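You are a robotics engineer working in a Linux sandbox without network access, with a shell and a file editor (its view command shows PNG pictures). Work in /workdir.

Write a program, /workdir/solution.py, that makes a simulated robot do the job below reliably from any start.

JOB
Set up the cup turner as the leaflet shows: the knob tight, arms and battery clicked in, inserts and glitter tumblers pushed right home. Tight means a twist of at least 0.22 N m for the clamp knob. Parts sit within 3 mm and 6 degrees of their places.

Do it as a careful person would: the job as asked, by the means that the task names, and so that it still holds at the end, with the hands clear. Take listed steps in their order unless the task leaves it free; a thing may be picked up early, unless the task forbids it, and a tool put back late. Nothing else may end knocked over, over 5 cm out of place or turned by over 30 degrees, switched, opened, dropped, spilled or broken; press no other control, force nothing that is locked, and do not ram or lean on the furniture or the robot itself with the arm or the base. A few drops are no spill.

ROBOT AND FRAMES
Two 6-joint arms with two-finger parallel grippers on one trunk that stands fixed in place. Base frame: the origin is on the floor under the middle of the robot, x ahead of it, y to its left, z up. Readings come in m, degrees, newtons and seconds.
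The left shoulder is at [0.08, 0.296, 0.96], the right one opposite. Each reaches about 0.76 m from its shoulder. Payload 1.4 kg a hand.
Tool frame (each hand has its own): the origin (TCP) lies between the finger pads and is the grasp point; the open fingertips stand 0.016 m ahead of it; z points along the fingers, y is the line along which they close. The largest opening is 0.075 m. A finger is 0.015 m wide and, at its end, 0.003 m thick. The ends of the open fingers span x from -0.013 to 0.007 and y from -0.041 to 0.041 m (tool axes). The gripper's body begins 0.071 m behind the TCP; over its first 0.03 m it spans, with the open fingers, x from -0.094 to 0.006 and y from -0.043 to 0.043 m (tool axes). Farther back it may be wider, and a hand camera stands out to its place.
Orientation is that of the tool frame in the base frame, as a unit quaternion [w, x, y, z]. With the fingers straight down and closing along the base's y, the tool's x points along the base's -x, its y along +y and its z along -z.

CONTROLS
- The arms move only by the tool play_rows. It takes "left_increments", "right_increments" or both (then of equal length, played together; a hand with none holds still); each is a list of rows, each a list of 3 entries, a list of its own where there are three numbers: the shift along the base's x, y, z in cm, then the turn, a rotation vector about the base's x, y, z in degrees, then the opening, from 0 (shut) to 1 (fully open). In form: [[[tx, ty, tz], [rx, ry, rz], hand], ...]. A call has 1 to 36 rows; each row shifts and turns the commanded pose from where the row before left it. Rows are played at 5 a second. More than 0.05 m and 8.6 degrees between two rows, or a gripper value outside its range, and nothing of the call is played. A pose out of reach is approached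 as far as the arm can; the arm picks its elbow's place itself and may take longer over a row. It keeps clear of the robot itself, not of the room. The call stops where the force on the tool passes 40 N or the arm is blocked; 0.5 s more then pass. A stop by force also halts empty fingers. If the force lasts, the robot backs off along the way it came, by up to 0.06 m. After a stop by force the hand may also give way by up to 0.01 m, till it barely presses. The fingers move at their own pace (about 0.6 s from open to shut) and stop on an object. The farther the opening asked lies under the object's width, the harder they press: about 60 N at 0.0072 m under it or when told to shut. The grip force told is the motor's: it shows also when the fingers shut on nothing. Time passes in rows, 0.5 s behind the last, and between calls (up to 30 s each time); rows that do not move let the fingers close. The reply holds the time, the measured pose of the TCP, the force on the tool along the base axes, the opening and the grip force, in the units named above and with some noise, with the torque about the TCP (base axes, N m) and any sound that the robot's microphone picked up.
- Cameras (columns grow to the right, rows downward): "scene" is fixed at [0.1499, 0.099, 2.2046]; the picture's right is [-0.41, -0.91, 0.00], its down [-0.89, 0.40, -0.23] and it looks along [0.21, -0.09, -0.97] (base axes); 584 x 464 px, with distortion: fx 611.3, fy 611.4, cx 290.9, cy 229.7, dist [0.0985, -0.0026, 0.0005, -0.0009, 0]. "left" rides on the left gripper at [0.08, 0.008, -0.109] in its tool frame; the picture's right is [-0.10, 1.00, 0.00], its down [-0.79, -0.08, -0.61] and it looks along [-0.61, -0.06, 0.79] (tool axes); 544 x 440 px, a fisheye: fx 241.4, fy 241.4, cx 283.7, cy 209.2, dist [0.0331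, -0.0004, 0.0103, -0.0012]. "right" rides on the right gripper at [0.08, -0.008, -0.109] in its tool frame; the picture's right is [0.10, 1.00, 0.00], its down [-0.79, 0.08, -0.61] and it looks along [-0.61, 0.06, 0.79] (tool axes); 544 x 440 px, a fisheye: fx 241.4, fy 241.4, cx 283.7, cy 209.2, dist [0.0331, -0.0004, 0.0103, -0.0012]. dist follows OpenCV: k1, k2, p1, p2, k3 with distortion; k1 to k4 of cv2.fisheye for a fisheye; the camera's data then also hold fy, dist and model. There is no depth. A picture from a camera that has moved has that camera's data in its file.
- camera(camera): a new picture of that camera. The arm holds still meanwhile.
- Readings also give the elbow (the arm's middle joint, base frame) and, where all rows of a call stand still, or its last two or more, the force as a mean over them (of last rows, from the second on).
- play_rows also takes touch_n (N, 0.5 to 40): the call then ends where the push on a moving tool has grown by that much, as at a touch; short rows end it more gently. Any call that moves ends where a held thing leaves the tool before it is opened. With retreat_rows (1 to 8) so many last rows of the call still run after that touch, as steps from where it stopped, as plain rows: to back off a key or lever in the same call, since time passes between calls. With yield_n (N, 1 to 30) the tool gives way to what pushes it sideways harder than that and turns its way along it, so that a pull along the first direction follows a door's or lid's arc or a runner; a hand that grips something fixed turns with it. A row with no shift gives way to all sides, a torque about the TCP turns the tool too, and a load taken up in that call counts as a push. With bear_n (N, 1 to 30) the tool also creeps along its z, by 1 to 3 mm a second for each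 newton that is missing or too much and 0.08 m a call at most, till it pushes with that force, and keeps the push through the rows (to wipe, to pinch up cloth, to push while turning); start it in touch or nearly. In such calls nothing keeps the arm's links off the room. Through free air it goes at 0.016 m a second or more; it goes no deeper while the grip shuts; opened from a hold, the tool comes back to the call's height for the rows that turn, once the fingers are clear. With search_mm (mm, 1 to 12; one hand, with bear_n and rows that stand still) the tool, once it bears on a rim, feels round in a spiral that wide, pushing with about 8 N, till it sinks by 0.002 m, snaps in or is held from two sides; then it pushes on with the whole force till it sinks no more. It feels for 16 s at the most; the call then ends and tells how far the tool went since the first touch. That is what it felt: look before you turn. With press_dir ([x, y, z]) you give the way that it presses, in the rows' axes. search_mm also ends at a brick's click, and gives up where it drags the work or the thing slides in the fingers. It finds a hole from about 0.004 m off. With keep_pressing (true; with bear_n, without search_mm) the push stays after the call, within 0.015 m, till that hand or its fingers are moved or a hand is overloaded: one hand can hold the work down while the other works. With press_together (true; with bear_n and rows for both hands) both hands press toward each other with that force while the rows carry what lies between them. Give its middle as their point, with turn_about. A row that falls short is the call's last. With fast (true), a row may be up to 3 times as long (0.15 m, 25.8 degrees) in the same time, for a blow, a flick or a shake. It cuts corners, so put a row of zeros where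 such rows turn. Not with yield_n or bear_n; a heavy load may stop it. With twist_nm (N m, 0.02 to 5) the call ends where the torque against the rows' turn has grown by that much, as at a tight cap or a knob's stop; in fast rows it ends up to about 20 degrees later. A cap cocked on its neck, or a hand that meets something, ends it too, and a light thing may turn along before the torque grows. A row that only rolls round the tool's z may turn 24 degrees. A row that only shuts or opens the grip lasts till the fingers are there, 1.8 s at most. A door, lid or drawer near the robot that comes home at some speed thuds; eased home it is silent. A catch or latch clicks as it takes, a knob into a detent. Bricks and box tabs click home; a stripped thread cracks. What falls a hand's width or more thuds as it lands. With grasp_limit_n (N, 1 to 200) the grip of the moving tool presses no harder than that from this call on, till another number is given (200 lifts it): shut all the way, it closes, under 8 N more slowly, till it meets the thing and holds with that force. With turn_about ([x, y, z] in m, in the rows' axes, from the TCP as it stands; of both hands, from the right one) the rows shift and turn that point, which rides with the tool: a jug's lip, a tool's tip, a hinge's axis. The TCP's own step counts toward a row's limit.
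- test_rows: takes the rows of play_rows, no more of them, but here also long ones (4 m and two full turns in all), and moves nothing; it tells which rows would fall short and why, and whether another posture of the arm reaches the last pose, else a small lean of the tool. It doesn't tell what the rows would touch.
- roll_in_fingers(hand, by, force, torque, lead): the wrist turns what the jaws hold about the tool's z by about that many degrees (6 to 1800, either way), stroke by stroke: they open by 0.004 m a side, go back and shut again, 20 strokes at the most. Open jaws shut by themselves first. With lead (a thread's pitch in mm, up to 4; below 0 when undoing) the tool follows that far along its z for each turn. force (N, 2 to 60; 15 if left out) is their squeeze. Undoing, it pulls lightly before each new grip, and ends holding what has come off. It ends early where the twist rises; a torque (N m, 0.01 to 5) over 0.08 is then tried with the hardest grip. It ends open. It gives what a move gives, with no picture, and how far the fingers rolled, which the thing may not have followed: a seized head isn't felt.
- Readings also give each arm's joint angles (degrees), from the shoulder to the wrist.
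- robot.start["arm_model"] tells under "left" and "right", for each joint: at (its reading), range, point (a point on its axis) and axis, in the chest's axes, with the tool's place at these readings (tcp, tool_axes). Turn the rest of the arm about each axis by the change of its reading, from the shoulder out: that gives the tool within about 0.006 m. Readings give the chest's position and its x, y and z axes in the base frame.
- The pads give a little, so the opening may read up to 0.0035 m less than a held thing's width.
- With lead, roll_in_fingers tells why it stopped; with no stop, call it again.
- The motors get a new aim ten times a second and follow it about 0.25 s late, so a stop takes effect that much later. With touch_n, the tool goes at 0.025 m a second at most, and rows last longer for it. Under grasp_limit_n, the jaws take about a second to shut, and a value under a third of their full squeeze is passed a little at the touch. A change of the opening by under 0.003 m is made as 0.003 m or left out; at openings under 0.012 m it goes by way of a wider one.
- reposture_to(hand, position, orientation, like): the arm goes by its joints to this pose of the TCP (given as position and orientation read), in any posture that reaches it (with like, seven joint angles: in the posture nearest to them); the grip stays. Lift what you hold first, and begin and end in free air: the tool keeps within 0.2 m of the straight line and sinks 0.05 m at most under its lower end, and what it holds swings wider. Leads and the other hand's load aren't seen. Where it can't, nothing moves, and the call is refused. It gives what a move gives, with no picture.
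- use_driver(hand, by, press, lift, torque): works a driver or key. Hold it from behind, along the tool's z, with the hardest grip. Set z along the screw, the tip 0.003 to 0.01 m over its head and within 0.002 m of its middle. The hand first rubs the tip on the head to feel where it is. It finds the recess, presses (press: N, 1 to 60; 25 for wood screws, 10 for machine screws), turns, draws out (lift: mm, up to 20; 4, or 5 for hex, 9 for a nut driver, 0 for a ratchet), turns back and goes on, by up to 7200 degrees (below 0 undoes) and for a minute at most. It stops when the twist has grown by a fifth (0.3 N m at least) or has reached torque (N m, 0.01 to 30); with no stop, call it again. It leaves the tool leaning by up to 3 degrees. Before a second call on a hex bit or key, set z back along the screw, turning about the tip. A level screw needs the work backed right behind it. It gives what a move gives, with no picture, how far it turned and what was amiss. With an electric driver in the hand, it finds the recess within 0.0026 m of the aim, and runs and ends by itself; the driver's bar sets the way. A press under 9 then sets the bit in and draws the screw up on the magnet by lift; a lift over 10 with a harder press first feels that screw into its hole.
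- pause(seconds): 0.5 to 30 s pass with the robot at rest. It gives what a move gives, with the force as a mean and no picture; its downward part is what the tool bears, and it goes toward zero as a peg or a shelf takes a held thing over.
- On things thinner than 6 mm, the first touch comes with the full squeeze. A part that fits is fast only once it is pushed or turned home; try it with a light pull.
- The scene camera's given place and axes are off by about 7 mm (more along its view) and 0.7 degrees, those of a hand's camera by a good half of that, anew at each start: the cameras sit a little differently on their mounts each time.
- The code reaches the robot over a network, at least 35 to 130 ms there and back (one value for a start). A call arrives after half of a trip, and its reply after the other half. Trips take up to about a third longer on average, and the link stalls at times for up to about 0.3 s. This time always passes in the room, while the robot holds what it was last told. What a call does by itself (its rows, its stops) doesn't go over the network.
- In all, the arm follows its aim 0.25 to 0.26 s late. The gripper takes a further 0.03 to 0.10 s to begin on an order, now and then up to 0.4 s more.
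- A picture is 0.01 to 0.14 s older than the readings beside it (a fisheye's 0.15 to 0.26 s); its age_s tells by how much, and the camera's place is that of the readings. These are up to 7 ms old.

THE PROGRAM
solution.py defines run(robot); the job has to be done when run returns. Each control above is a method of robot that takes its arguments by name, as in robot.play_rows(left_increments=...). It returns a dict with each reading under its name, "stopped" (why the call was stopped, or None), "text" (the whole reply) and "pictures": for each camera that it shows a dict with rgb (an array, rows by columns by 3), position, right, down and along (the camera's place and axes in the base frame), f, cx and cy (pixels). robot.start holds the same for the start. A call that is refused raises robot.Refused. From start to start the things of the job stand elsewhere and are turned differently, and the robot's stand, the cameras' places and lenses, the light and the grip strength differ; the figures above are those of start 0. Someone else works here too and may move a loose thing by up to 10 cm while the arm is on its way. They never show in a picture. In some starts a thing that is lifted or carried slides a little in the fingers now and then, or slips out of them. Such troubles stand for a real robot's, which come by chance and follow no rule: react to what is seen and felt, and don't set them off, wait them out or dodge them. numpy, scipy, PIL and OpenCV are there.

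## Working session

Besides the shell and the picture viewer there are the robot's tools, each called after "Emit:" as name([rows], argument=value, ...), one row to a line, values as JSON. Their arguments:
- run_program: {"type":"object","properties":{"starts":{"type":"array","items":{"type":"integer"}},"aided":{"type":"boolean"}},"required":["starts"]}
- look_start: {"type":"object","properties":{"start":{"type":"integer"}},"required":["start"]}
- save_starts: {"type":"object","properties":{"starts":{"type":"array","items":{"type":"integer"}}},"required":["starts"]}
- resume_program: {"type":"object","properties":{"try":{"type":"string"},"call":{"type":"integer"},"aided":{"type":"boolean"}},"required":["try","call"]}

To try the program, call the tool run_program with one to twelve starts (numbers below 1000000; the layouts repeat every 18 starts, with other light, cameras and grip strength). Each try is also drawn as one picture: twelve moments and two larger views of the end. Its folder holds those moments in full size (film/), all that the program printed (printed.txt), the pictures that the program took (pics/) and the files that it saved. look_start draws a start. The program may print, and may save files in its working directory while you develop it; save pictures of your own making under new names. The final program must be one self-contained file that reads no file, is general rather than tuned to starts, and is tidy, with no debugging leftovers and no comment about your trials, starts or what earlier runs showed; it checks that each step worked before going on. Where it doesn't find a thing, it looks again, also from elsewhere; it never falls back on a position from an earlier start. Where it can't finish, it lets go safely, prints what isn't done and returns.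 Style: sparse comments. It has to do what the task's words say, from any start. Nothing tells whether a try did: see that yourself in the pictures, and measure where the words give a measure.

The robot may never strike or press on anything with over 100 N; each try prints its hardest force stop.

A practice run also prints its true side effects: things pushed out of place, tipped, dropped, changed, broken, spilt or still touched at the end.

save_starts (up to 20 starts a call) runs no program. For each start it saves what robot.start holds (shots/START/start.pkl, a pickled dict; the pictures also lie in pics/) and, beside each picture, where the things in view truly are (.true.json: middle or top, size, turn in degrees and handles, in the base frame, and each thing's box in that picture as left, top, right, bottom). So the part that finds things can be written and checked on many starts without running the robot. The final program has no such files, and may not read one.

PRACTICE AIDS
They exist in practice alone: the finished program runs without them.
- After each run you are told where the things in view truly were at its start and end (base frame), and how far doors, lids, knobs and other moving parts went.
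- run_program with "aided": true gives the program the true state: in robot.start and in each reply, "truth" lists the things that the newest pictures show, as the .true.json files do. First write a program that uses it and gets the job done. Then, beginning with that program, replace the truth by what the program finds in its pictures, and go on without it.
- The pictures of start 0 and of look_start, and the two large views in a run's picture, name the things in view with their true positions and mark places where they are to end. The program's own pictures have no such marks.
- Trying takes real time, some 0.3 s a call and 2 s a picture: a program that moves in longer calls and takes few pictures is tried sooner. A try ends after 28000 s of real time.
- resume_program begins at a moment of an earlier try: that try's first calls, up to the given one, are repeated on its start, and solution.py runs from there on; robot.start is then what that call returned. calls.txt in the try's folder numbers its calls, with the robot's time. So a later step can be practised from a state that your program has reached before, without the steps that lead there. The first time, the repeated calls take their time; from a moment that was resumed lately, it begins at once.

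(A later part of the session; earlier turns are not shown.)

```bash
cd /workdir && cat dev/p6a_seats.py dev/p6b_push.py dev/p6c_base.py dev/lab.py
```

```text
# ---------------------------------------------------------------- where the parts belong

SHAFT_Z, BAR_TOP = POCKET_FLOOR + 40, POCKET_FLOOR + 72
ARM_X = -15.2
INSERT_X = ARM_X - 2.6 - 26
TUMBLER_X = INSERT_X - 26 - 4 + 50
AXLE = ("arm", "insert", "red", "blue")


class Seat:
    """A part's place on the base and the way it goes in. It slides in over the length engaged (mm), the last
    of which (catch) it has to be screwed or snapped; on is the seat that it hangs on."""

    def __init__(self, base, name, kind, at, way, engaged, catch=0.0, on=None):
        self.base, self.name, self.kind, self.local, self.way, self.on = base, name, kind, shift(*at), way, on
        self.engaged, self.catch = engaged * MM, catch * MM
        self.part, self.fast, self.presses = None, False, 0

    @property
    def T(self):
        if self.on is None:
            return self.base.T @ self.local
        return self.on.part.T @ inv(self.on.nearest(self.on.part.T)) @ inv(self.on.local) @ self.local

    @property
    def direction(self):
        return self.T[:3, :3] @ self.way

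    def nearest(self, T):
        """Of the turns with which the part fits here, the one nearest to the pose T."""
        same = np.array(ALIKE.get(self.kind, [np.eye(4)]) if self.kind != "knob" else turns(EZ, 2))
        return same[(same[:, :3, :3] * (inv(self.T) @ T)[:3, :3]).sum((1, 2)).argmax()]

    def offsets(self):
        """How far the part is short of home and beside its way (m), and how far it is turned (degrees)."""
        off = inv(self.T) @ self.part.T @ inv(self.nearest(self.part.T))
        along = off[:3, 3] @ self.way
        return -along, norm(off[:3, 3] - along * self.way), norm(rotvec(off)) / DEG

    def places(self):
        T, way = self.T, self.direction
        return [Place(T @ same, way, self.engaged + 0.012, True) for same in SYMMETRIES[self.kind]]


def seats(base):
    """The leaflet's steps 2 to 9, in order."""
    def pair(name, kinds, x, z, *entry, on=(None, None)):
        return [Seat(base, side + name, kind, (x, y, z), *entry, on=under)
                for side, kind, y, under in zip(("left ", "right "), kinds, STATIONS, on)]

    motors = pair("motor", ["motor"] * 2, BLOCK_X, POCKET_FLOOR + 31, -EZ, 14)
    bar = Seat(base, "clamp bar", "bar", (BLOCK_X, POST_Y, BAR_TOP - 5), -EZ, 8)
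    knob = Seat(base, "clamp knob", "knob", (BLOCK_X, POST_Y, BAR_TOP + 10.5), -EZ, 14, 5.5)
    pans = pair("drip pan", ["pan"] * 2, PAN_X, PLATE_TOP + 8.5, -EZ, 2)
    arms = pair("arm", ["arm"] * 2, ARM_X, SHAFT_Z, EX, 17, 2.3, on=motors)
    inserts = pair("insert", ["insert"] * 2, INSERT_X, SHAFT_Z, EX, 50, on=arms)
    tumblers = pair("tumbler", ["red", "blue"], TUMBLER_X, SHAFT_Z, EX, 96, on=inserts)
    battery = Seat(base, "battery", "battery", (*DOCK, PLATE_TOP + 21), -EZ, 12, 2.5)
    return motors + [bar, knob] + pans + arms + inserts + tumblers + [battery]

# ---------------------------------------------------------------- pushing and turning

TIPS = 0.008
TIP_SKIN = np.vstack([finger_skin(TIPS), BODY_SKIN])
TIP_CORNERS = np.array(list(itertools.product((6.3, -5.7), (6.8, -6.8), [16]))) * MM
SHANK_SKIN = TIP_SKIN[TIP_SKIN[:, 2] < 0.008]
FLEX = 0.45 * MM  # per newton: the give that the motors' readings don't show


def touching(point, way, yaw, tilt, roll):
    """The tool's pose when its fingertips, going along way, meet the point with their foremost edge."""
    T = leaning(point, yaw, tilt) @ turn(EZ, roll)
    corners = TIP_CORNERS @ T[:3, :3].T
    behind = (corners @ way).max() - corners @ way
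    return moved(T, -np.average(corners + np.outer(behind, way), 0, np.exp(-behind / (3 * MM))))


class Push:
    """A straight push from where the hand is. The command is bent so that the force doesn't tilt the soft wrist.
    A brace is the other hand's push that holds the work meanwhile."""

    def __init__(self, hand, way, point, brace=None):
        self.hand, self.way, self.point, self.brace = hand, way, point, brace
        self.rest, self.origin = hand.aim, hand.T[:3, 3]
        self.give = (hand.strained(hand.aim, way, point) - hand.aim)[:3, 3] @ way
        self.depth, self.force, self.going = 0.0, 0.0, 1.0

    def aim(self, also=0):
        at = self.way * self.depth
        return self.hand.strained(moved(self.rest, at), self.way * self.force + also, self.point + at)

    def play(self, detour=(), speed=0.004):
        """Carry out the push; what the tool falls short of its depth goes into the force."""
        beside = self.brace and (self.brace.hand, self.brace.aim(-0.4 * self.force * self.way))
        aims = [moved(self.aim(), by) for by in detour] or self.hand.rows_along([self.aim()], speed)
        self.hand.play(aims, beside=beside)
        short = self.depth - (self.hand.T[:3, 3] - self.origin) @ self.way
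        self.depth, self.force = self.depth - short, self.force + short / self.give

    def advance(self, step):
        """Go a step further, or push the harder if the last step gained nothing."""
        before = self.depth
        self.depth += self.going * step
        self.force += (1 - self.going) * step / self.give
        self.play()
        self.going = float(np.clip((self.depth - before) / step, 0, 1))
        LOG("    push %.1f/%.1f/%.0f" % (self.depth / MM, self.force, self.hand.load))

    def until(self, force, depth, newtons=1.5):
        """Advance, by steps of about so many newtons, up to a force, a depth or a click."""
        while self.force < force and self.depth < depth and self.hand.load < 34 and not self.hand.link.clicked:
            self.advance(np.clip(newtons * self.give, 0.0015, 0.006))

    def circle(self, radius):
        """Run round a circle while pressing, to find a hole or to free a jam."""
        across = radius * unit(np.cross(self.way, EY))
        self.play([rot(self.way * a * DEG) @ across for a in range(0, 361, 40)] + [np.zeros(3)])
        self.going = 1.0
        LOG("    circle %.1f/%.1f" % (self.depth / MM, self.force))

    def ease(self, back=0.0):
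        self.depth, self.force = self.depth - back - FLEX * max(self.force, 0), 0.0
        self.play(speed=0.008)


def best_poses(hand, options, stroke, obstacles):
    """Of the fingertip poses and their costs, those that the hand can have with these shifts, the best first."""
    poses, cost = map(np.array, zip(*options))
    shifted = [poses + pose(by) - np.eye(4) for by in stroke]
    room = np.min([hand.reaches(T) for T in shifted], 0)
    cost = np.where(room > 8, cost + 10 / np.maximum(room, 1), np.inf)
    for T in hand.shunned:
        cost += 2 * (norm(poses[:, :3, 3] - T[:3, 3], axis=1) < 0.012) * ((poses[:, :3, :3] * T[:3, :3]).sum((1, 2)) > 2.85)
    order = np.argsort(cost)[:min(400, np.isfinite(cost).sum())]
    if len(order):
        order = order[np.min([clearance(swept(T[order], SHANK_SKIN), obstacles) for T in shifted], 0) > 3 * MM]
    return poses[order], cost[order]


def plan_press(world, seat, tail, run):
    """Poses for one hand to push on a part's tail and for the other to hold the clamp bar down, near that line."""
    way, station = seat.direction, seat.local[1, 3] / MM
    obstacles = world.fixtures + world.lying()
    beside = [part for part in obstacles if not (part.parent is world.base and part.kind in AXLE
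                                                 and abs(part.local[1, 3] / MM - station) < 20)]
    holds = [(touching(apply(world.base.T, np.array((BLOCK_X + 4, POST_Y + y, BAR_TOP)) * MM), -EZ, yaw, tilt, roll),
              abs(POST_Y + y - station) / 40 + tilt / 40)
             for y in (-64, -48, -32, 32, 48, 64) for yaw in range(-90, 91, 15) for tilt in (0, 15, 30, 45) for roll in (-30, 0, 30)]
    pushes = [(touching(tail, way, heading(way) + yaw, tilt, roll), (yaw / 45) ** 2 + abs(tilt - 50) / 20 + abs(roll) / 60)
              for yaw in range(-60, 61, 15) for tilt in (38, 45, 52, 60) for roll in (-30, 0, 30)]
    pushes = [(T, cost) for T, cost in pushes if clearance(swept([T], SHANK_SKIN), [seat.part])[0] > 0.5 * MM]
    stroke, best = (-0.016 * way, (run + 0.004) * way), (np.inf,)
    for pusher in world.hands:
        helper = world.other(pusher)
        held, hold_cost = best_poses(helper, holds, (0 * EZ, 0.025 * EZ), obstacles)
        for T, push_cost in list(zip(*best_poses(pusher, pushes, stroke, beside)))[:10 * bool(len(held))]:
            ends = [moved(T, by) for by in stroke]
            bulk = [part for end in ends for part in gripper_parts(end, TIPS) + [new_part("wrist", end)]]
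            room = np.minimum(clearance(swept(held, TIP_SKIN), bulk, 0.05), apart(helper.balls(held), pusher.balls(ends[1])))
            cost = push_cost + np.where(room > 0.022, hold_cost - 20 * room, np.inf)
            if cost.min() < best[0]:
                best = cost.min(), pusher, T, held[cost.argmin()]
    if np.isinf(best[0]):
        raise Trouble("there is no way to push the %s home" % seat.name)
    return best[1:]


def plan_top_press(world, part, top):
    """The hand and its pose to press down on a part with the fingertips."""
    options = [(touching(top, -EZ, yaw, tilt, 0), tilt / 20) for yaw in range(-90, 91, 15) for tilt in (0, 10, 20, 30, 40)]
    found = [(cost, k, T) for k, hand in enumerate(world.hands)
             for T, cost in zip(*best_poses(hand, options, (-0.004 * EZ, 0.03 * EZ), world.fixtures + world.lying([part])))]
    if not found:
        raise Trouble("there is no way to press on the " + part.kind)
    _, k, T = min(found, key=lambda option: option[0])
    return world.hands[k], T


def stroke(axis, grasp, first, last, sink=0.0):
    """The tool's poses as it turns the grasp about the axis, sinking on the way."""
    shares = np.linspace(0, 1, int(abs(last - first) / 6) + 2)
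    return np.array([axis @ shift(z=-sink * s) @ turn(EZ, first + s * (last - first)) @ grasp for s in shares])


def plan_turning(world, axis):
    """A hand, a grasp across the knob's flats and the angle through which it can be turned clockwise."""
    options = []
    for hand, yaw, tilt, span in itertools.product(world.hands, range(0, 360, 60), range(-40, 41, 10), (120, 60)):
        grasp = leaning((0, 0, 0), yaw, tilt) @ shift(z=-PAD_AHEAD)
        tools = stroke(axis, grasp, 0, -span)
        if np.abs(np.diff(hand.linkage.inverse(tools)[0], axis=0)).max() < 20 * DEG:
            options.append((awkwardness(hand, tools, 0.03).max() + abs(tilt) / 30 + 2 * (span == 60), len(options), hand, grasp, span))
    for cost, _, hand, grasp, span in sorted(options):
        points = swept(stroke(axis, grasp, 0, -span), np.vstack([finger_skin(0.045), BODY_SKIN]))
        if np.isfinite(cost) and clearance(points, world.fixtures + [p for p in world.lying() if p.kind != "knob"]).min() > 3 * MM:
            return hand, grasp, span
    raise Trouble("there is no way to turn the knob")


# ---------------------------------------------------------------- where to work on the base

def unhandiness(world, centres):
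    """How hard the work would be with the base's middle at each of these points, square to the board."""
    knob = centres + world.board.T[:3, :3] @ (BLOCK_X * MM, POST_Y * MM, 0)
    near, far = np.sort([norm((knob - hand.linkage.points[0])[:, :2], axis=1) for hand in world.hands], 0)
    overhang = -0.075 - apply(inv(world.board.T), centres)[:, 0]
    excess = np.array([(near - 0.48) / 0.02, (far - 0.58) / 0.04, (0.42 - centres[:, 0]) / 0.03, overhang / 0.025])
    return (np.maximum(excess, 0) ** 2).sum(0)


def plan_base(world):
    """A way (shift, then turn) to a handier place for the base, and the parts that lie in it; none if it stands well."""
    start, board = world.base.T, world.board.T
    yaw = wrap(heading(board[:3, 0]) - heading(start[:3, 0]))
    others = [part for part in world.lying(world.group(world.base))]
    outlines = [apply(part.T, SKINS[part.kind][::2]) for part in others]
    owner = np.repeat(np.arange(len(others)), [len(points) for points in outlines])
    outlines = np.vstack(outlines)[:, :2]
    fixed = np.array([part.kind in ("rest", "red", "blue", "insert") for part in others])

    def gaps(path):
        local = np.abs((outlines - path[:, None, :2, 3]) @ path[:, :2, :2])
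        least = np.ones(len(others))
        np.minimum.at(least, owner, (local - (0.095, 0.118)).max(-1).min(0))
        return least

    needed = np.minimum(gaps(start[None]) - 2 * MM, 9 * MM)
    centres = apply(board, np.array([(x, y, 0) for x in range(-110, 71, 10) for y in range(-80, 81, 10)]) * MM)
    costs = unhandiness(world, centres) + 5 * norm(centres - start[:3, 3], axis=1)
    best = (unhandiness(world, start[None, :3, 3])[0] - 2 + (yaw / 5) ** 2, [], [])
    for k in np.argsort(costs):
        for angle in [yaw] + [yaw - 360 * np.sign(yaw)] * int(abs(yaw) > 150):
            if costs[k] < best[0]:
                there = pose(centres[k], start[:3, :3])
                path = line(start, there, 0.008) + [there @ turn(EZ, a) for a in np.linspace(0, angle, int(abs(angle) / 4) + 2)[1:]]
                blocking = gaps(np.array(path)) < needed
                cost = costs[k] + 3 * blocking.sum() + 100 * (blocking & fixed).sum()
                if cost < best[0]:
                    best = cost, path, list(itertools.compress(others, blocking))
    return best[1:]


def plan_drag(planner, path):
    """The grasp on the post that takes the base furthest along the path, and that part of the path."""
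    world, grasps = planner.world, planner.grasps["base"]
    path, options = np.array([world.base.T] + path), []
    for hand in world.hands:
        for grasp in grasps.T[grasps.T[:, 2, 2] < -0.7]:
            costs = awkwardness(hand, path @ grasp, 0.03)
            jumps = np.abs(np.diff(hand.linkage.inverse(path @ grasp)[0], axis=0, prepend=np.nan)).max(1) > 20 * DEG
            length = np.argmax(np.r_[(costs > 4) | jumps, True])
            if length > 1 and np.isfinite(awkwardness(hand, path[:1] @ grasp)[0]):
                options.append((costs[:length].max() + costs[0] - 0.5 * length, len(options), hand, grasp, length))
    for _, _, hand, grasp, length in sorted(options):
        if clearance(swept(path[:length] @ grasp, hand.skin()), world.fixtures + world.lying([world.base])).min() > 0.012:
            return Move(hand, grasp, 14 * MM, None, 8 * MM), list(path[1:length])
    raise Trouble("there is no way to move the base")

import pickle,time,sys,traceback
_f=open('log.txt','w')
np.set_printoptions(precision=1,suppress=True,linewidth=200)
def LOG(*a): print(*a,file=_f,flush=True)
def P6(T): return '[%s|%s]'%(' '.join('%.1f'%v for v in T[:3,3]*1e3),' '.join('%.1f'%v for v in rotvec(T)/DEG))
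def describe(T):
    z=T[:3,2];return 't%d/y%d'%(np.degrees(np.arccos(-z[2])),heading(-T[:3,0]))
def render(view,parts,scene,sc=2):
    im=cv2.resize((view.smooth[...,::-1]*255).astype(np.uint8),None,fx=sc,fy=sc,interpolation=cv2.INTER_CUBIC)
    e=Edges(view,parts,scene,4)
    if e.count:
        off,w=e.match(np.zeros(e.count),1.0)
        for (u,v),ww in zip(e.uv,w/np.maximum(e.weight,1e-6)):
            cv2.circle(im,(int(((u+.5)*sc-.5)*8),int(((v+.5)*sc-.5)*8)),6,(0,255,0) if ww>0.25 else (0,0,255),-1,cv2.LINE_AA,3)
    return np.ascontiguousarray(im[::-1,::-1])
_call=Link.call;_n=[0];_t=[0]
def call(self,name,**a):
    r=_call(self,name,**a);_n[0]+=1
    if name not in('camera','test_rows'):
        h=a.get('hand') or next((k[:-11] for k in a if 'incr' in k),'left')
        o={k:(np.round(v,2).tolist() if not isinstance(v,(bool,str)) else v) for k,v in a.items() if 'incr' not in k}
        extra={k:v for k,v in r.items() if not k.startswith(("stopped","stops so far","the left tool","the right tool")) and k not in('text','truth','pictures','t','stopped','chest position','chest axes') and not k.startswith(('left_','right_','left j','right j'))}
        if h+'_position' in r:LOG('  #%d t%.0f'%(_n[0],r['t']),name[:4],h[0],len(a.get(h+'_increments',[])),o or '',np.array(r[h+'_position'])*1e3,'F',np.array(r[h+'_ft_force']),'M',r[h+'_torque'],'w%.1f g%.0f'%(r[h+'_width']*1e3,r[h+'_grip_force']),r['stopped'] or '',extra or '')
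    if name=='test_rows' and 'fall short' in r['text']:
        _t[0]+=1
        if _t[0]%20==1:LOG('  test #%d'%_n[0],r['text'][r['text'].find('(row'):][:70])
    if name=='camera':self.truth=r.get('truth') or []
    return r
Link.call=call
NAMES={'base':'turner base','motor':'turner motor','bar':'clamp bar','knob':'clamp knob','pan':'drip pan','arm':'turner arm','insert':'cup insert','red':'glitter tumbler','blue':'glitter tumbler','battery':'battery pack','rest':'cup rest'}
def true_base(w):
    b=[t for t in getattr(w.link,'truth',[]) if t['name']=='turner base']
    if b:return pose(b[0]['centre'])@turn(EZ,b[0]['yaw']+90)@shift(z=-59)
def against_truth(w,p):
    c=apply(p.T,p.shape.centre);ts=[t for t in getattr(w.link,'truth',[]) if t['name']==NAMES[p.kind]]
    if not ts:return ''
    B=true_base(w)
    if B is not None and p is not w.base and norm(c-w.base.T[:3,3])<0.2:
        c=apply(inv(w.base.T),c);t=min(ts,key=lambda t:norm(apply(inv(B),t['centre'])-c));e=apply(inv(B),t['centre'])
        return 'true(base) %s err %s t%s'%(e*1e3,(c-e)*1e3,t['tilt'])
    t=min(ts,key=lambda t:norm(t['centre']-c));return 'err %s y%s t%s'%((c-t['centre'])*1e3,t['yaw'],t['tilt'])
_look=World.look
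def look(self,hand,*sought):
    t0=time.process_time();before=hand.T;g=hand.held.local if hand.held else None;old={p:p.T for p in sought}
    view=_look(self,hand,*sought)
    LOG(' look #%d'%_n[0],hand.side,'q%.2f'%view.quality,'corr',P6(inv(before)@hand.T),' '.join('%s:%d/%.2f'%(p.kind,*v) for p,v in view.seen.items() if v[0]>=10),'cpu%.1f'%(time.process_time()-t0))
    for p in sought:LOG('   sought',p.kind,'q%.2f'%view.seen.get(p,(0,0))[1],'moved',P6(inv(old[p])@p.T),against_truth(self,p))
    if g is not None:LOG('   held q%.2f'%view.held_quality,'moved',P6(inv(g)@hand.held.local),against_truth(self,hand.held))
    cv2.imwrite('v%04d.jpg'%_n[0],render(view,[self.board]+self.known()+view.own[:2]+view.own[3:],self.fixtures[:2]+self.known()),[1,80])
    return view
World.look=look
def TRUTH(w,tag):
    if 'truth' not in w.link.robot.start:return
    w.link.call('camera',camera='scene');B=true_base(w)
    if B is not None:LOG('TRUTH',tag,P6(B),'; '.join('%s %s y%.0f t%s'%(t['name'].split()[-1],(apply(inv(B),t['centre'])*1e3).round(),wrap(t['yaw']+90-heading(B[:3,0])),t['tilt']) for t in w.link.truth))
_run=run
def run(robot):
    try:_run(robot)
    except Exception:
        LOG('CRASH',traceback.format_exc());raise
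    finally:LOG('END cpu %.0f calls %d'%(time.process_time(),_n[0]))
```

```bash
cd /workdir && cat dev/p4c_find.py
```

```text
# ---------------------------------------------------------------- finding parts

SIDES = [np.eye(4), turn(EX, 90), turn(EX, -90), turn(EY, 90), turn(EY, -90), turn(EX, 180)]
ALIKE = {"bar": [A @ B for A in turns(EZ, 180) for B in turns(EY, 180)], "knob": turns(EZ, 60), "pan": turns(EZ, 180),
         "arm": turns(EX, 90), "insert": [A @ B for A in turns(EZ, 180) for B in turns(EX, 5)],
         "red": turns(EX, 5), "blue": turns(EX, 5), "rest": turns(EZ, 180)}
FLAT = ("base", "rest")


def twins(kind, T):
    return T @ np.array(ALIKE.get(kind, [np.eye(4)]))


def likest(kind, T, other):
    """Of the poses that look the same as T, the one turned most like the other."""
    same = twins(kind, T)
    return same[(same[:, :3, :3] * other[:3, :3]).sum((1, 2)).argmax()]


def stands_like(kind, T, other):
    return (twins(kind, T)[:, 2, :3] @ other[2, :3]).max() > 0.9


def distinct(kind, poses, degrees):
    kept = []
    for T in poses:
        if not kept or np.einsum("aij,bij->ab", twins(kind, T)[:, :3, :3], np.array(kept)[:, :3, :3]).max() < 1 + 2 * np.cos(degrees * DEG):
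            kept.append(T)
    return np.array(kept)


def misfit(tint, material, up):
    mean, sigma = tint_of(material, up)
    off = (tint - mean) / sigma
    off[..., 0] *= np.where(off[..., 0] < 0, 0.5, 1)  # it may lie in a shadow
    return 0.5 * (off ** 2).sum(-1)


class Evidence:
    """What a picture shows that the known things don't explain."""

    def __init__(self, view, scene):
        self.view, self.eye = view, view.T[:3, 3]
        h, w = view.smooth.shape[:2]
        uv = np.stack(np.meshgrid(np.arange(0.5, w, 2), np.arange(0.5, h, 2)), -1)
        self.rays, self.size = view.rays(uv).reshape(-1, 3), uv.shape[:2]
        self.depth, _, self.material, self.normal = cast(scene + view.own, self.eye, self.rays)
        self.depth[~view.inside(uv).ravel()] = 0
        self.tint = np.log((view.smooth + FLARE) / (BOARD_COLOUR + FLARE)) @ TO_TINT
        board = self.tint[::2, ::2].reshape(-1, 3)[(self.material == MATERIAL["board"]) & (self.depth > 0)]
        if len(board) > 100:
            blue = board[:, 2] - board[:, 1]
            white = np.median(board[(blue >= np.percentile(blue, 70)) & (blue <= np.percentile(blue, 90))], 0)
            off = misfit(board - white, MATERIAL["board"], np.ones(1))
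            self.tint -= np.median(board[off <= max(off.min(), 4)], 0)
        self.explain()

    def explain(self):
        material, up = (a.reshape(self.size) for a in (self.material, self.normal[:, 2]))
        fits = [misfit(self.tint[::2, ::2], np.roll(material, d, axis), np.roll(up, d, axis)) for d in (-1, 1) for axis in (0, 1)]
        self.explained = np.minimum(np.min(fits, 0), 5)

    def add(self, part):
        depth, _, material, normal = cast([part], self.eye, self.rays)
        nearer = depth < self.depth
        self.depth[nearer], self.material[nearer], self.normal[nearer] = depth[nearer], material[nearer], normal[nearer]
        self.explain()

    def gain(self, points, materials, up):
        """How much better (-1 to 1) the picture is explained with such faces there, and where that is seen."""
        uv = np.rint(self.view.project(points) / 2).astype(int)
        u, v = (np.clip(uv[..., k], 0, self.size[1 - k] - 1) for k in (0, 1))
        seen = norm(points - self.eye, axis=-1) < self.depth.reshape(self.size)[v, u] + 4 * MM
        return np.clip((self.explained[v, u] - misfit(self.tint[2 * v, 2 * u], materials, up)) / 3, -1, 1) * seen, seen

    def weigh(self, kind, poses):
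        """For a part at each pose: the gain summed over its outline, and the size of that outline."""
        points, normals, materials = PATCHES[kind]
        points, normals = swept(poses, points), normals @ np.swapaxes(poses[:, :3, :3], 1, 2)
        pick = np.nonzero(np.einsum("ijk,ijk->ij", normals, self.eye - points) > 0)
        points, normals = points[pick], normals[pick]
        size = (normals * (self.eye - points)).sum(1) / norm(self.eye - points, axis=1) ** 3
        gain, seen = self.gain(points, materials[pick[1]], unit(normals)[:, 2])
        return [np.bincount(pick[0], size * g, len(poses)) for g in (gain, seen)]


class Relief:
    """The height of what lies on the table."""

    STEP, CORNER, SIZE = 0.003, np.array([0.05, -0.75]), (270, 500)

    def __init__(self, parts):
        self.grid = np.stack(np.meshgrid(*map(np.arange, self.SIZE), indexing="ij"), -1) * self.STEP + self.CORNER
        self.height = np.full(self.SIZE, TABLE_LEVEL - 0.1)
        for part in parts:
            self.add(part)

    def add(self, part):
        eye = np.r_[part.T[:2, 3], 300.0]
        rays = unit(np.c_[self.grid.reshape(-1, 2), np.full(np.prod(self.SIZE), TABLE_LEVEL)] - eye)
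        height = np.maximum(eye[2] + cast([part], eye, rays)[0] * rays[:, 2], 0)
        self.height = np.maximum(self.height, cv2.erode(height.reshape(self.SIZE), np.ones((2, 2))))

    def at(self, points):
        cell = np.clip(((points[..., :2] - self.CORNER) / self.STEP + 1).astype(int), 0, np.array(self.SIZE) - 1)
        return self.height[cell[..., 0], cell[..., 1]]

    def lowest(self, kind, poses):
        """The height at which a part comes to lie in each of these poses."""
        points = swept(poses, np.vstack([SHAPES[kind].corners, PATCHES[kind][0][::3]]))
        return poses[:, 2, 3] + (self.at(points) - points[..., 2]).max(1)

    def settle(self, kind, T):
        """T tipped into the nearest stable pose."""
        for degrees in (4, 4, 4, 3, 2, 2, 1, 1, 0.5, 0.5, 0.25) * (kind not in FLAT) + (0,):
            tips = [np.eye(3)] + [rot(Y[:3, 0] * degrees * DEG) for Y in turn(EZ, heading(T[:3, np.abs(T[2, :3]).argmin()])) @ np.array(turns(EZ, 15))]
            tried = pose(T[:3, 3], np.array(tips) @ T[:3, :3])
            tried[:, 2, 3] = self.lowest(kind, tried)
            T = tried[(tried[:, 2, 3] + 1e-6 * (np.arange(len(tips)) > 0)).argmin()]
        return T


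class Finder:
    """Looks for parts in some pictures, by their colours first and then by their edges."""

    def __init__(self, world, views, lost=()):
        self.world, self.lost = world, list(lost)
        self.evidence = [Evidence(view, self.scene(view)) for view in views]
        self.floor = Relief(world.fixtures[:2])
        self.relief = copy.copy(self.floor)
        for part in world.known(self.lost):
            self.relief.add(part)

    def scene(self, view):
        return [p for p in self.world.scenery(view.hand) + self.world.fixtures[2:3] if p not in self.lost]

    def add(self, part):
        for known in self.evidence + [self.relief]:
            known.add(part)

    def peaks(self, kind, relief, near, count=3):
        points, _, materials = PATCHES[kind]
        material = np.bincount(materials).argmax()
        size = np.sort(np.ptp(points[materials == material], axis=0))
        grid, ground = relief.grid[::2, ::2], relief.height[::2, ::2]
        total = np.zeros_like(ground)
        for share in (0.5, 0.9):
            points = np.dstack([grid, ground + share * size[0]])
            gains, seen = zip(*(e.gain(points, material, np.array([[[0.2]], [[1.0]]])) for e in self.evidence))
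            total += np.max(gains, 1).sum(0) / (np.sum(seen, 0) + 1)
        total = cv2.GaussianBlur(total, (0, 0), np.sqrt(size[1] * size[2]) / 5 / (2 * relief.STEP))
        total[(np.abs(apply(inv(self.world.board.T), np.dstack([grid, ground]))) > (0.225, 0.54, 0.1)).any(-1)] = -9
        if near is not None:
            total -= 2 * (norm(grid - near[:2], axis=-1) / 0.2) ** 4
        found = []
        for _ in range(count):
            k = np.unravel_index(total.argmax(), total.shape)
            if not found or total[k] > max(0.3 * best, 0):
                best = total[k] if not found else best
                found.append(np.r_[grid[k], ground[k]])
            total[norm(grid - grid[k], axis=-1) < 0.5 * size[2] + 0.015] = -9
        return found

    def climb(self, kind, relief, evidence, poses, scales):
        """Nudge each pose into one that explains the pictures better; gives them with their values, best first."""
        size = np.ptp(SHAPES[kind].corners, axis=0)
        rows, dims = np.arange(len(poses)), 3 if kind in FLAT else 6

        def nudged(poses, amounts):
            """The poses moved by these amounts: along, across, round, up, and tipped both ways."""
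            lying = poses[:, :2, :3] * size
            along = lying[rows, :, norm(lying, axis=1).argmax(1)]
            axes = spin(EZ, np.arctan2(along[:, 1], along[:, 0]))
            reach = np.abs(np.swapaxes(axes, 1, 2) @ poses[:, :3, :3]) @ size
            by = np.zeros(amounts.shape[:2] + (6,))
            by[..., [0, 1, 5, 2, 3, 4][:dims]] = amounts
            shifts = by[..., :3] * (reach * (0.2, 0.2, 0) + 0.004)[:, None] @ np.swapaxes(axes, 1, 2)
            turned = Rotation.from_rotvec((by[..., 3:] * 0.22 @ np.swapaxes(axes, 1, 2)).reshape(-1, 3)).as_matrix()
            tried = pose((poses[:, None, :3, 3] + shifts).reshape(-1, 3), turned @ poses[:, :3, :3].repeat(by.shape[1], 0))
            floor = relief.lowest(kind, tried)
            above = np.maximum(poses[:, 2, 3] - relief.lowest(kind, poses), 0)[:, None] + shifts[..., 2]
            tried[:, 2, 3] = floor + np.clip(above.ravel(), 0, 0.008)
            gain, outline = np.sum([e.weigh(kind, tried) for e in evidence], 0)
            lifted = tried[:, 2, 3] - floor + 0.7 * (tried[:, 2, 3] - TABLE_LEVEL)
            return tried.reshape(len(poses), -1, 4, 4), gain.reshape(len(poses), -1), outline.mean(), lifted.reshape(len(poses), -1)

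        for scale in scales:
            steps = np.r_[np.zeros((1, dims)), np.eye(dims), -np.eye(dims)] * scale
            tried, gain, outline, lifted = nudged(poses, np.tile(steps, (len(poses), 1, 1)))
            values = gain / (outline + 1e-6) - 4 * lifted
            ahead, back = np.maximum(values[:, 1:] - values[:, :1], 0).reshape(-1, 2, dims).swapaxes(0, 1)
            joint, gain, _, lifted = nudged(poses, np.sign(ahead - back)[:, None] * scale)
            tried, values = np.hstack([tried, joint]), np.hstack([values, gain / (outline + 1e-6) - 4 * lifted])
            poses, value = tried[rows, values.argmax(1)], values.max(1)
        return poses[np.argsort(-value)], np.sort(value)[::-1]

    def judge(self, kind, T, evidence, tilt):
        """Fit the edges of a part at about T; gives the pose, what its edges and colours earn, and out of how much."""
        part, sigma = new_part(kind, T), spread((4, 4, 0.5 * tilt), (tilt, tilt, 5), level(T))
        scenes = [self.scene(e.view) + [part] for e in evidence]
        locate(evidence[0].view, part, [part], scenes[0], sigma, 1)
        for reach, widths in ((5, (3, 2)), (4, (1.6, 1.2, 1))):
            edge_sets = [Edges(e.view, [part], scene, reach) for e, scene in zip(evidence, scenes)]
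            adjust(edge_sets, {part: (T, sigma)}, widths)
        gain, outline = np.sum([e.weigh(kind, part.T[None]) for e in evidence], 0)[:, 0]
        counts = [edges.weight.sum() if edges.count else 0 for edges in edge_sets]
        return part.T, (np.dot([edges.quality() - 0.35 for edges in edge_sets], counts), gain), (sum(counts) + 10, outline + 1e-3)

    def clearest(self, kind, T):
        outlines = [e.weigh(kind, T[None])[1][0] for e in self.evidence]
        return [self.evidence[k] for k in np.argsort(outlines)[::-1][:4]]

    def confirm(self, kind, T):
        T, earned, out_of = self.judge(kind, T, self.clearest(kind, T), 0.1 if kind in FLAT else 1.5)
        return 0.35 + np.divide(earned, out_of).sum(), T

    def find(self, kind, near, before):
        """The merit (about 1 if sure) and pose of the likeliest such part; before is how it stood when last seen."""
        relief = self.floor if kind in FLAT else self.relief
        turned = distinct(kind, [Y @ S for S in SIDES[:1 if kind in FLAT else 6] for Y in turns(EZ, 20)], 15)
        spots, found = [], [(0.0, before)]
        for peak in self.peaks(kind, relief, near):
            evidence = self.clearest(kind, pose(peak + 0.02 * EZ))
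            poses, values = self.climb(kind, relief, evidence[:3], pose(peak - EZ, turned[:, :3, :3]), (1, 0.8))
            spots.append((values[0], evidence, poses))
        for value, evidence, poses in spots:
            if value > max(0, max(spot[0] for spot in spots) - 0.25):
                poses = self.climb(kind, relief, evidence, distinct(kind, poses, 30)[:12], (0.8, 0.6, 0.4, 0.25))[0]
                turned_over = [poses[0] @ S @ Y for S in SIDES[:1 if kind in FLAT else 6] for Y in turns(EZ, 90)]
                turned_over = pose(poses[0, :3, 3] - EZ, np.array(turned_over)[:, :3, :3])
                poses = distinct(kind, np.r_[poses[:1], turned_over, poses[1:4]], 25)
                poses = self.climb(kind, relief, evidence, poses, (0.6, 0.4, 0.25, 0.15))[0]
                usual = np.array([stands_like(kind, T, before) for T in poses])
                poses = poses[(np.cumsum(usual) <= 5) & usual | (np.arange(len(poses)) < 5)]
                judged = [self.judge(kind, relief.settle(kind, T), evidence, 0.5) for T in poses]
                if kind not in FLAT and np.ptp(relief.at(apply(poses[0], 1.1 * SKINS[kind]))) > 2 * MM:
                    judged += [self.judge(kind, T, evidence, 4) for T in poses[:2]]
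                fitted, earned, out_of = map(np.array, zip(*judged))
                merits = 0.35 + (earned / np.median(out_of, 0)).sum(1) - 0.15 * (np.arange(len(judged)) >= len(poses))
                found += zip(merits, fitted)
        merit, T = max(found, key=lambda f: f[0] + 0.08 * stands_like(kind, f[1], before))
        return merit, likest(kind, T, before)
```

```bash
cd /workdir && cat dev/p2_view.py dev/show.py tmp/dry.py
```

```text
# ---------------------------------------------------------------- pictures

def camera_pose(picture):
    axes = np.array([picture["right"], picture["down"], picture["along"]], float).T
    return pose(picture["position"], Rotation.from_matrix(axes).as_matrix())


class View(Part):
    """A picture of a hand's fisheye camera; T is the camera's pose in the room."""

    def __init__(self, picture, T):
        super().__init__("view", None, T)
        self.smooth = cv2.GaussianBlur(np.asarray(picture["rgb"], np.float32) / 255, (0, 0), 0.7)
        self.focal = np.array([picture["f"], picture.get("fy", picture["f"])], float)
        self.middle = np.array([picture["cx"], picture["cy"]], float)
        self.dist = np.asarray(picture["dist"], float)[:4]
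        self.own = []

    def bend(self, angle):
        return angle * (1 + angle ** 2 * np.polyval(self.dist[::-1], angle ** 2))

    def pixels(self, local):
        r = np.maximum(np.hypot(local[..., 0], local[..., 1]), 1e-9)
        return local[..., :2] * (self.bend(np.arctan2(r, local[..., 2])) / r)[..., None] * self.focal + self.middle

    def project(self, points):
        return self.pixels(apply(inv(self.T), points))

    def rays(self, uv):
        xy = (uv - self.middle) / self.focal
        angles = np.linspace(0, 1.6, 400)
        angle = np.interp(norm(xy, axis=-1), self.bend(angles), angles)[..., None]
        return np.concatenate([unit(xy) * np.sin(angle), np.cos(angle)], -1) @ self.T[:3, :3].T

    def inside(self, uv, margin=3):
        h, w = self.smooth.shape[:2]
        return ((uv[..., 0] > margin) & (uv[..., 0] < w - 1 - margin) & (uv[..., 1] > margin)
                & (uv[..., 1] < h - 1 - margin) & (norm((uv - self.middle) / self.focal, axis=-1) < 1.14))

    def sample(self, uv):
        uv = uv.astype(np.float32)
        return cv2.remap(self.smooth, uv[..., 0], uv[..., 1], cv2.INTER_LINEAR, borderMode=cv2.BORDER_REPLICATE)


def shade(material, normal):
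    return (BOARD_COLOUR + FLARE) * np.exp(tint_of(material, normal[:, 2])[0] @ np.linalg.inv(TO_TINT))


class Edges:
    """The visible edge points of some parts in a view, with how well the picture fits across each."""

    def __init__(self, view, parts, scene, reach, spacing=2.5):
        self.view, self.parts, self.reach = view, parts, reach
        eye = view.T[:3, 3]
        found = [part.shape.edges(apply(inv(part.T), eye)) for part in parts]
        who = np.concatenate([np.full(len(p), k) for k, (p, _) in enumerate(found)])
        index = np.concatenate([np.arange(len(p)) for p, _ in found])
        local = np.vstack([p for p, _ in found])
        points = np.vstack([apply(part.T, p) for part, (p, _) in zip(parts, found)])
        tangents = np.vstack([t @ part.T[:3, :3].T for part, (_, t) in zip(parts, found)])
        uv = view.project(points)
        along = view.project(points + tangents * MM) - uv
        distance = norm(points - eye, axis=1)
        keep = np.nonzero(view.inside(uv) & (norm(along, axis=1) * distance > 0.25 * MM * view.focal[0]))[0]
        scene = list(scene) + view.own
        depth = cast(scene, eye, unit(points[keep] - eye))[0]
        keep = keep[depth > distance[keep] - 0.8 * MM]
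        cell = np.c_[np.floor(uv[keep] / spacing), np.round(heading(along[keep].T) / 45) % 4]
        keep = keep[np.unique(cell, axis=0, return_index=True)[1]]
        normal = unit(along[keep])[:, ::-1] * (1, -1)
        sides = [cast(scene, eye, view.rays(uv[keep] + s * 1.3 * normal)) for s in (-1, 1)]
        (d0, w0, m0, n0), (d1, w1, m1, n1) = sides
        with np.errstate(invalid="ignore"):
            jump = np.abs(d0 - d1) > 8 * MM
        crease = (m0 == m1) & (((n0 * n1).sum(1) < 0.7) | jump)
        ours = np.array([any(p is q for q in parts) for p in scene] + [False])
        hidden = ((d0 < distance[keep] - 4 * MM) & ~ours[w0]) | ((d1 < distance[keep] - 4 * MM) & ~ours[w1])
        good = ((m0 != m1) | crease) & ~hidden
        keep = keep[good]
        self.who, self.index, self.local = who[keep], index[keep], local[keep]
        self.uv, self.normal = uv[keep], normal[good]
        self.sides = np.c_[m0, m1][good]
        self.expected = (shade(m1, n1) - shade(m0, n0))[good]
        self.count = len(keep)
        if self.count:
            self.score()

    def score(self):
        steps = np.arange(-self.reach - 1, self.reach + 1.01, 0.5)
        uv = self.uv[:, None] + steps[:, None] * self.normal[:, None]
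        along = 1.0 * self.normal[:, None, ::-1] * (1, -1)
        colour = (self.view.sample(uv) + self.view.sample(uv + along) + self.view.sample(uv - along)) / 3
        change = colour[:, 4:] - colour[:, :-4]
        same = self.sides[:, 0] == self.sides[:, 1]
        vague = same | np.isin(self.sides, [MATERIAL["none"], MATERIAL["metal"]]).any(1)
        size = norm(self.expected, axis=1)
        matched = (change * unit(self.expected)[:, None]).sum(2)
        strength = norm(change, axis=2)
        signed = np.maximum(matched, 0) ** 2 / (strength + 1e-6)
        self.response = np.where((vague | (size < 0.12))[:, None], strength, signed)
        self.response *= self.view.inside(uv[:, 2:-2], 1)
        needed = np.clip(0.22 * size, 0.04, 0.2)[:, None]
        self.weight = np.where(same, 0.35, np.where(vague, 0.5, 1.0))
        self.fit = self.response ** 2 / (self.response ** 2 + needed ** 2)
        self.steps = steps[2:-2]
        r = self.response
        self.peak = np.zeros_like(r, bool)
        self.peak[:, 1:-1] = (r[:, 1:-1] >= r[:, :-2]) & (r[:, 1:-1] > r[:, 2:]) & (self.fit[:, 1:-1] > 0.12)
        self.peak &= r > 0.5 * maximum_filter1d(r, 9, axis=1)
        self.place = np.tile(self.steps, (self.count, 1))
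        bend = np.minimum(r[:, :-2] - 2 * r[:, 1:-1] + r[:, 2:], -1e-9)
        self.place[:, 1:-1] += np.clip(0.25 * (r[:, :-2] - r[:, 2:]) / bend, -0.25, 0.25)

    def slopes(self, things=()):
        """Where the points now lie across their edges, and how that changes with the poses of these things."""
        back = inv(self.view.T)
        T = np.array([back @ part.T for part in self.parts])[self.who]
        local = np.einsum("nij,nj->ni", T[:, :3, :3], self.local) + T[:, :3, 3]
        uv = self.view.pixels(local)
        slope = np.stack([((self.view.pixels(local + 1e-5 * e) - uv) * self.normal).sum(1) for e in np.eye(3)], 1) / 1e-5
        in_part = np.einsum("nji,nj->ni", T[:, :3, :3], slope)
        by_part = np.c_[in_part, np.cross(self.local, in_part)]
        J = np.zeros((self.count, len(things), 6))
        for column, thing in enumerate(things):
            if thing is self.view:
                J[:, column] = -np.c_[slope, np.cross(local, slope)]
            for k, part in enumerate(self.parts):
                if thing is part or thing is part.parent:
                    carry = np.eye(6) if thing is part else adjoint(inv(part.local))
                    J[self.who == k, column] += by_part[self.who == k] @ carry
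        return ((uv - self.uv) * self.normal).sum(1), J.reshape(self.count, 6 * len(things))

    def match(self, at, width):
        """Offset to the likeliest picture edge, and its weight."""
        off = self.place - at[:, None]
        likely = np.where(self.peak, self.fit * np.exp(-0.5 * (off / width) ** 2), 0)
        best = likely.argmax(1)[:, None]
        return np.take_along_axis(off, best, 1)[:, 0], np.take_along_axis(likely, best, 1)[:, 0] * self.weight

    def quality(self, which=slice(None)):
        """The share of the edge points that the picture bears out."""
        if not self.count:
            return 0.0
        weight = self.match(self.slopes()[0], 1.0)[1]
        return weight[which].sum() / max(self.weight[which].sum(), 1e-9)

    def search(self, at, slope, sigma, seed=0):
        """The step within about the spread sigma that lays most edge points on picture edges."""
        rng = np.random.default_rng(seed)
        pick = rng.permutation(self.count)[:450]
        slope, at = slope[pick] @ sigma, at[pick]
        ridge = (self.fit * self.peak * self.weight[:, None])[pick]
        rows = np.arange(len(pick))[:, None]
        gain = np.linalg.svd(slope / np.sqrt(len(pick)), full_matrices=False)
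        axes, pixels = gain[2], gain[1]
        tries = rng.normal(size=(1500, 6)) * 1.2
        tries[0] = 0
        width = max(0.22 * pixels[0], 1.0)
        for _ in range(6):
            table = maximum_filter1d(ridge, 2 * int(width) + 1, axis=1)
            table = gaussian_filter1d(table, width, axis=1, mode="constant")
            table[:, [0, -1]] = 0
            cell = np.clip(np.rint((at[:, None] + slope @ tries.T + self.reach) * 2), 0, table.shape[1] - 1)
            value = table[rows, cell.astype(int)].sum(0) / self.weight[pick].sum() - 0.004 * (tries ** 2).sum(1)
            best = tries[np.argsort(-value)[:25]]
            noise = rng.normal(size=(500, 6)) * np.minimum(width / np.maximum(pixels, 1e-6), 0.6) @ axes
            tries = np.vstack([best, best[rng.integers(0, 25, 500) * rng.integers(0, 2, 500)] + noise])
            width = max(width * 0.65, 1.0)
        return sigma @ best[0]


PIXEL_NOISE = 1.2


def adjust(edge_sets, free, widths=(2.5, 1.8, 1.3, 1.0, 1.0)):
    """Fit views and parts to the edges. free: {view or part: (prior local pose, spread in its own axes)}."""
    things = list(free)
    column = {thing: slice(6 * k, 6 * k + 6) for k, thing in enumerate(things)}
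    prior = block_diag(*(np.linalg.inv(free[t][1] @ free[t][1].T + 1e-12 * np.eye(6)) for t in things))
    for width in widths:
        H = prior.copy()
        g = -prior @ np.concatenate([log6(inv(free[t][0]) @ t.local) for t in things])
        for edges in (e for e in edge_sets if e.count):
            at, J = edges.slopes(things)
            off, weight = edges.match(at, width)
            weight = weight / PIXEL_NOISE ** 2
            H += J.T @ (J * weight[:, None])
            g += J.T @ (weight * off)
        step = np.linalg.solve(H, g)
        for thing in things:
            thing.local = thing.local @ exp6(step[column[thing]])
    cover = np.linalg.inv(H)
    return {thing: cover[column[thing], column[thing]] for thing in things}


def locate(view, thing, parts, scene, sigma, tries=2):
    """Search for the pose of the view, or of the thing that these parts make up; gives the quality of the fit."""
    free = {thing: (thing.local, sigma)}
    for k in range(tries):
        edges = Edges(view, parts, scene, 4)
        if edges.count < 8:
            return 0.0
        slope = edges.slopes([thing])[1]
        scale = sigma * (1.0 if k == 0 else 0.3)
        edges.reach = int(np.clip(2.5 * np.percentile(norm(slope @ scale, axis=1), 80), 4, 45))
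        edges.score()
        thing.local = thing.local @ exp6(edges.search(np.zeros(edges.count), slope, scale))
        adjust([edges], free, (2.0, 1.5))
    edges = Edges(view, parts, scene, 4)
    adjust([edges], free, (1.5, 1.2, 1.0))
    return edges.quality()
import sys,re
f=sys.argv[1];a=int(sys.argv[2]) if len(sys.argv)>2 else 0;b=int(sys.argv[3]) if len(sys.argv)>3 else 10**6
lvl=int(sys.argv[4]) if len(sys.argv)>4 else 0
if not f.startswith('runs'):
    import glob;r,s=f.split('_');f=glob.glob('runs/%03d_start%s'%(int(r),s))[0]
n=0;push=[]
for l in open(f if f.endswith('txt') else f+'/log.txt'):
    m=re.search(r'#(\d+)',l)
    if m:n=int(m.group(1))
    if not a<=n<=b:continue
    l=l.rstrip().replace('np.float64','').replace('array','').replace('np.int64','')
    l=re.sub(r'; the commanded pose (is now the measured one|now lies on the row.s line, as far along as the tool got)','',l)
    if l.startswith('    push'):push.append(l.split()[1]);continue
    if l.startswith('    circle'):push.append('O'+l.split()[1]);continue
    if l.startswith('  #') and lvl<2 and not re.search("stopped|heard|reach",l):continue
    if push:
        if lvl>=0:print('   push',' '.join(push)[:500])
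        push=[]
    if l.startswith(' look') and lvl<3:l=re.sub(r' (board|rest):\S+','',l);l=re.sub(r' \w+:\d+/0\.(4[5-9]|[5-9]\d)','',l);l=re.sub(r' \w+:\d\d?/\S+| cpu\S+','',l)
    if l.startswith('  #') and lvl<3:l=re.sub(r' M \[[^\]]*\]','',l)
    if lvl<1 and l.startswith((' look','   sought','   held','  stage','  relocate')):continue
    if lvl<0 and l.startswith(('  stroke','GRIP','LINED','PLAN','PUT','TRUTH start')):continue
    if l[0].isupper():l='%d '%n+l
    print(re.sub(r' +',' ',l)[:700 if 'TRUTH' in l else 260])
exec(open('/workdir/dev/load.py').read())
last=[]
def LOG(*a):last[:]=a
def P6(T):return ''
pl=None
for i in list(map(int,sys.argv[1:])) or range(18):
    w=fake_world(i);t0=time.time();out=[]
    if pl is None:pl=Planner(w)
    pl.world=w
    for it in range(12):
        path,off=plan_base(w)
        if not path:break
        if off:
            ghosts=[new_part('base',T) for T in path[::4]+path[-1:]]
            try:m=pl.next_move(off[0],pl.stops(off[0],ghosts,True));off[0].T=m.place.T;out.append('clear %s %s %s'%(off[0].kind,last[2],(apply(inv(w.board.T),m.place.T[:3,3])*1e3).round()))
            except Trouble as e:out.append(str(e));break
        else:
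            m,p=plan_drag(pl,path);w.base.T=p[-1];L=inv(w.board.T)@p[-1];out.append('drag %s %s %d/%d (%.0f,%.0f,%.0f)'%(m.hand.side[0],describe(p[-1]@m.grasp),len(p),len(path),L[0,3]*1e3,L[1,3]*1e3,heading(L[:3,0])))
    print(i,w.base.T[:2,3].round(2),'u%.1f'%unhandiness(w,w.base.T[None,:3,3])[0],'; '.join(out));out=[]
    for seat in seats(w.base):
        c=[p for p in w.parts if p.kind==seat.kind and p.parent is None]
        part=min(c,key=lambda p:-(inv(w.board.T)@p.T)[1,3]*np.sign(seat.local[1,3]))
        try:
            pl.next_move(part,seat.places());mv=last[3];cost=float(last[2])
            out.append('%s %s %s %.0f'%(seat.kind[:3],''.join(m[0][0] for m in mv),mv[-1][1].split('/')[0],cost-5*len(mv)))
        except Trouble:out.append(seat.kind.upper()+' FAIL')
        part.parent=w.base;part.local=seat.local;seat.part=part
        try:
            if seat.kind=='knob':h,g,sp=plan_turning(w,seat.T@shift(z=7.5)@turn(EZ,i*7));out[-1]+=' T(%s %s %d)'%(h.side[0],describe(g),sp)
            if seat.kind in AXLE:
                t1=time.time();h,T,H=plan_press(w,seat,apply(part.T,(part.shape.corners[:,0].min(),0,0))+0.014*EZ*(seat.kind=='insert'),0.003);out[-1]+=' P(%s %s %s %d)'%(h.side[0],describe(T),describe(H),apply(inv(w.base.T)@H,(0,0,.016))[1]*1e3-seat.local[1,3]*1e3)
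            if seat.kind=='battery':h,T=plan_top_press(w,part,apply(part.T,(0,0,.021)));out[-1]+=' P(%s %s)'%(h.side[0],describe(T))
        except Trouble as e:out[-1]+=' PFAIL'
    print('    ','|'.join(out),'%.0fs'%(time.time()-t0),flush=True)
```

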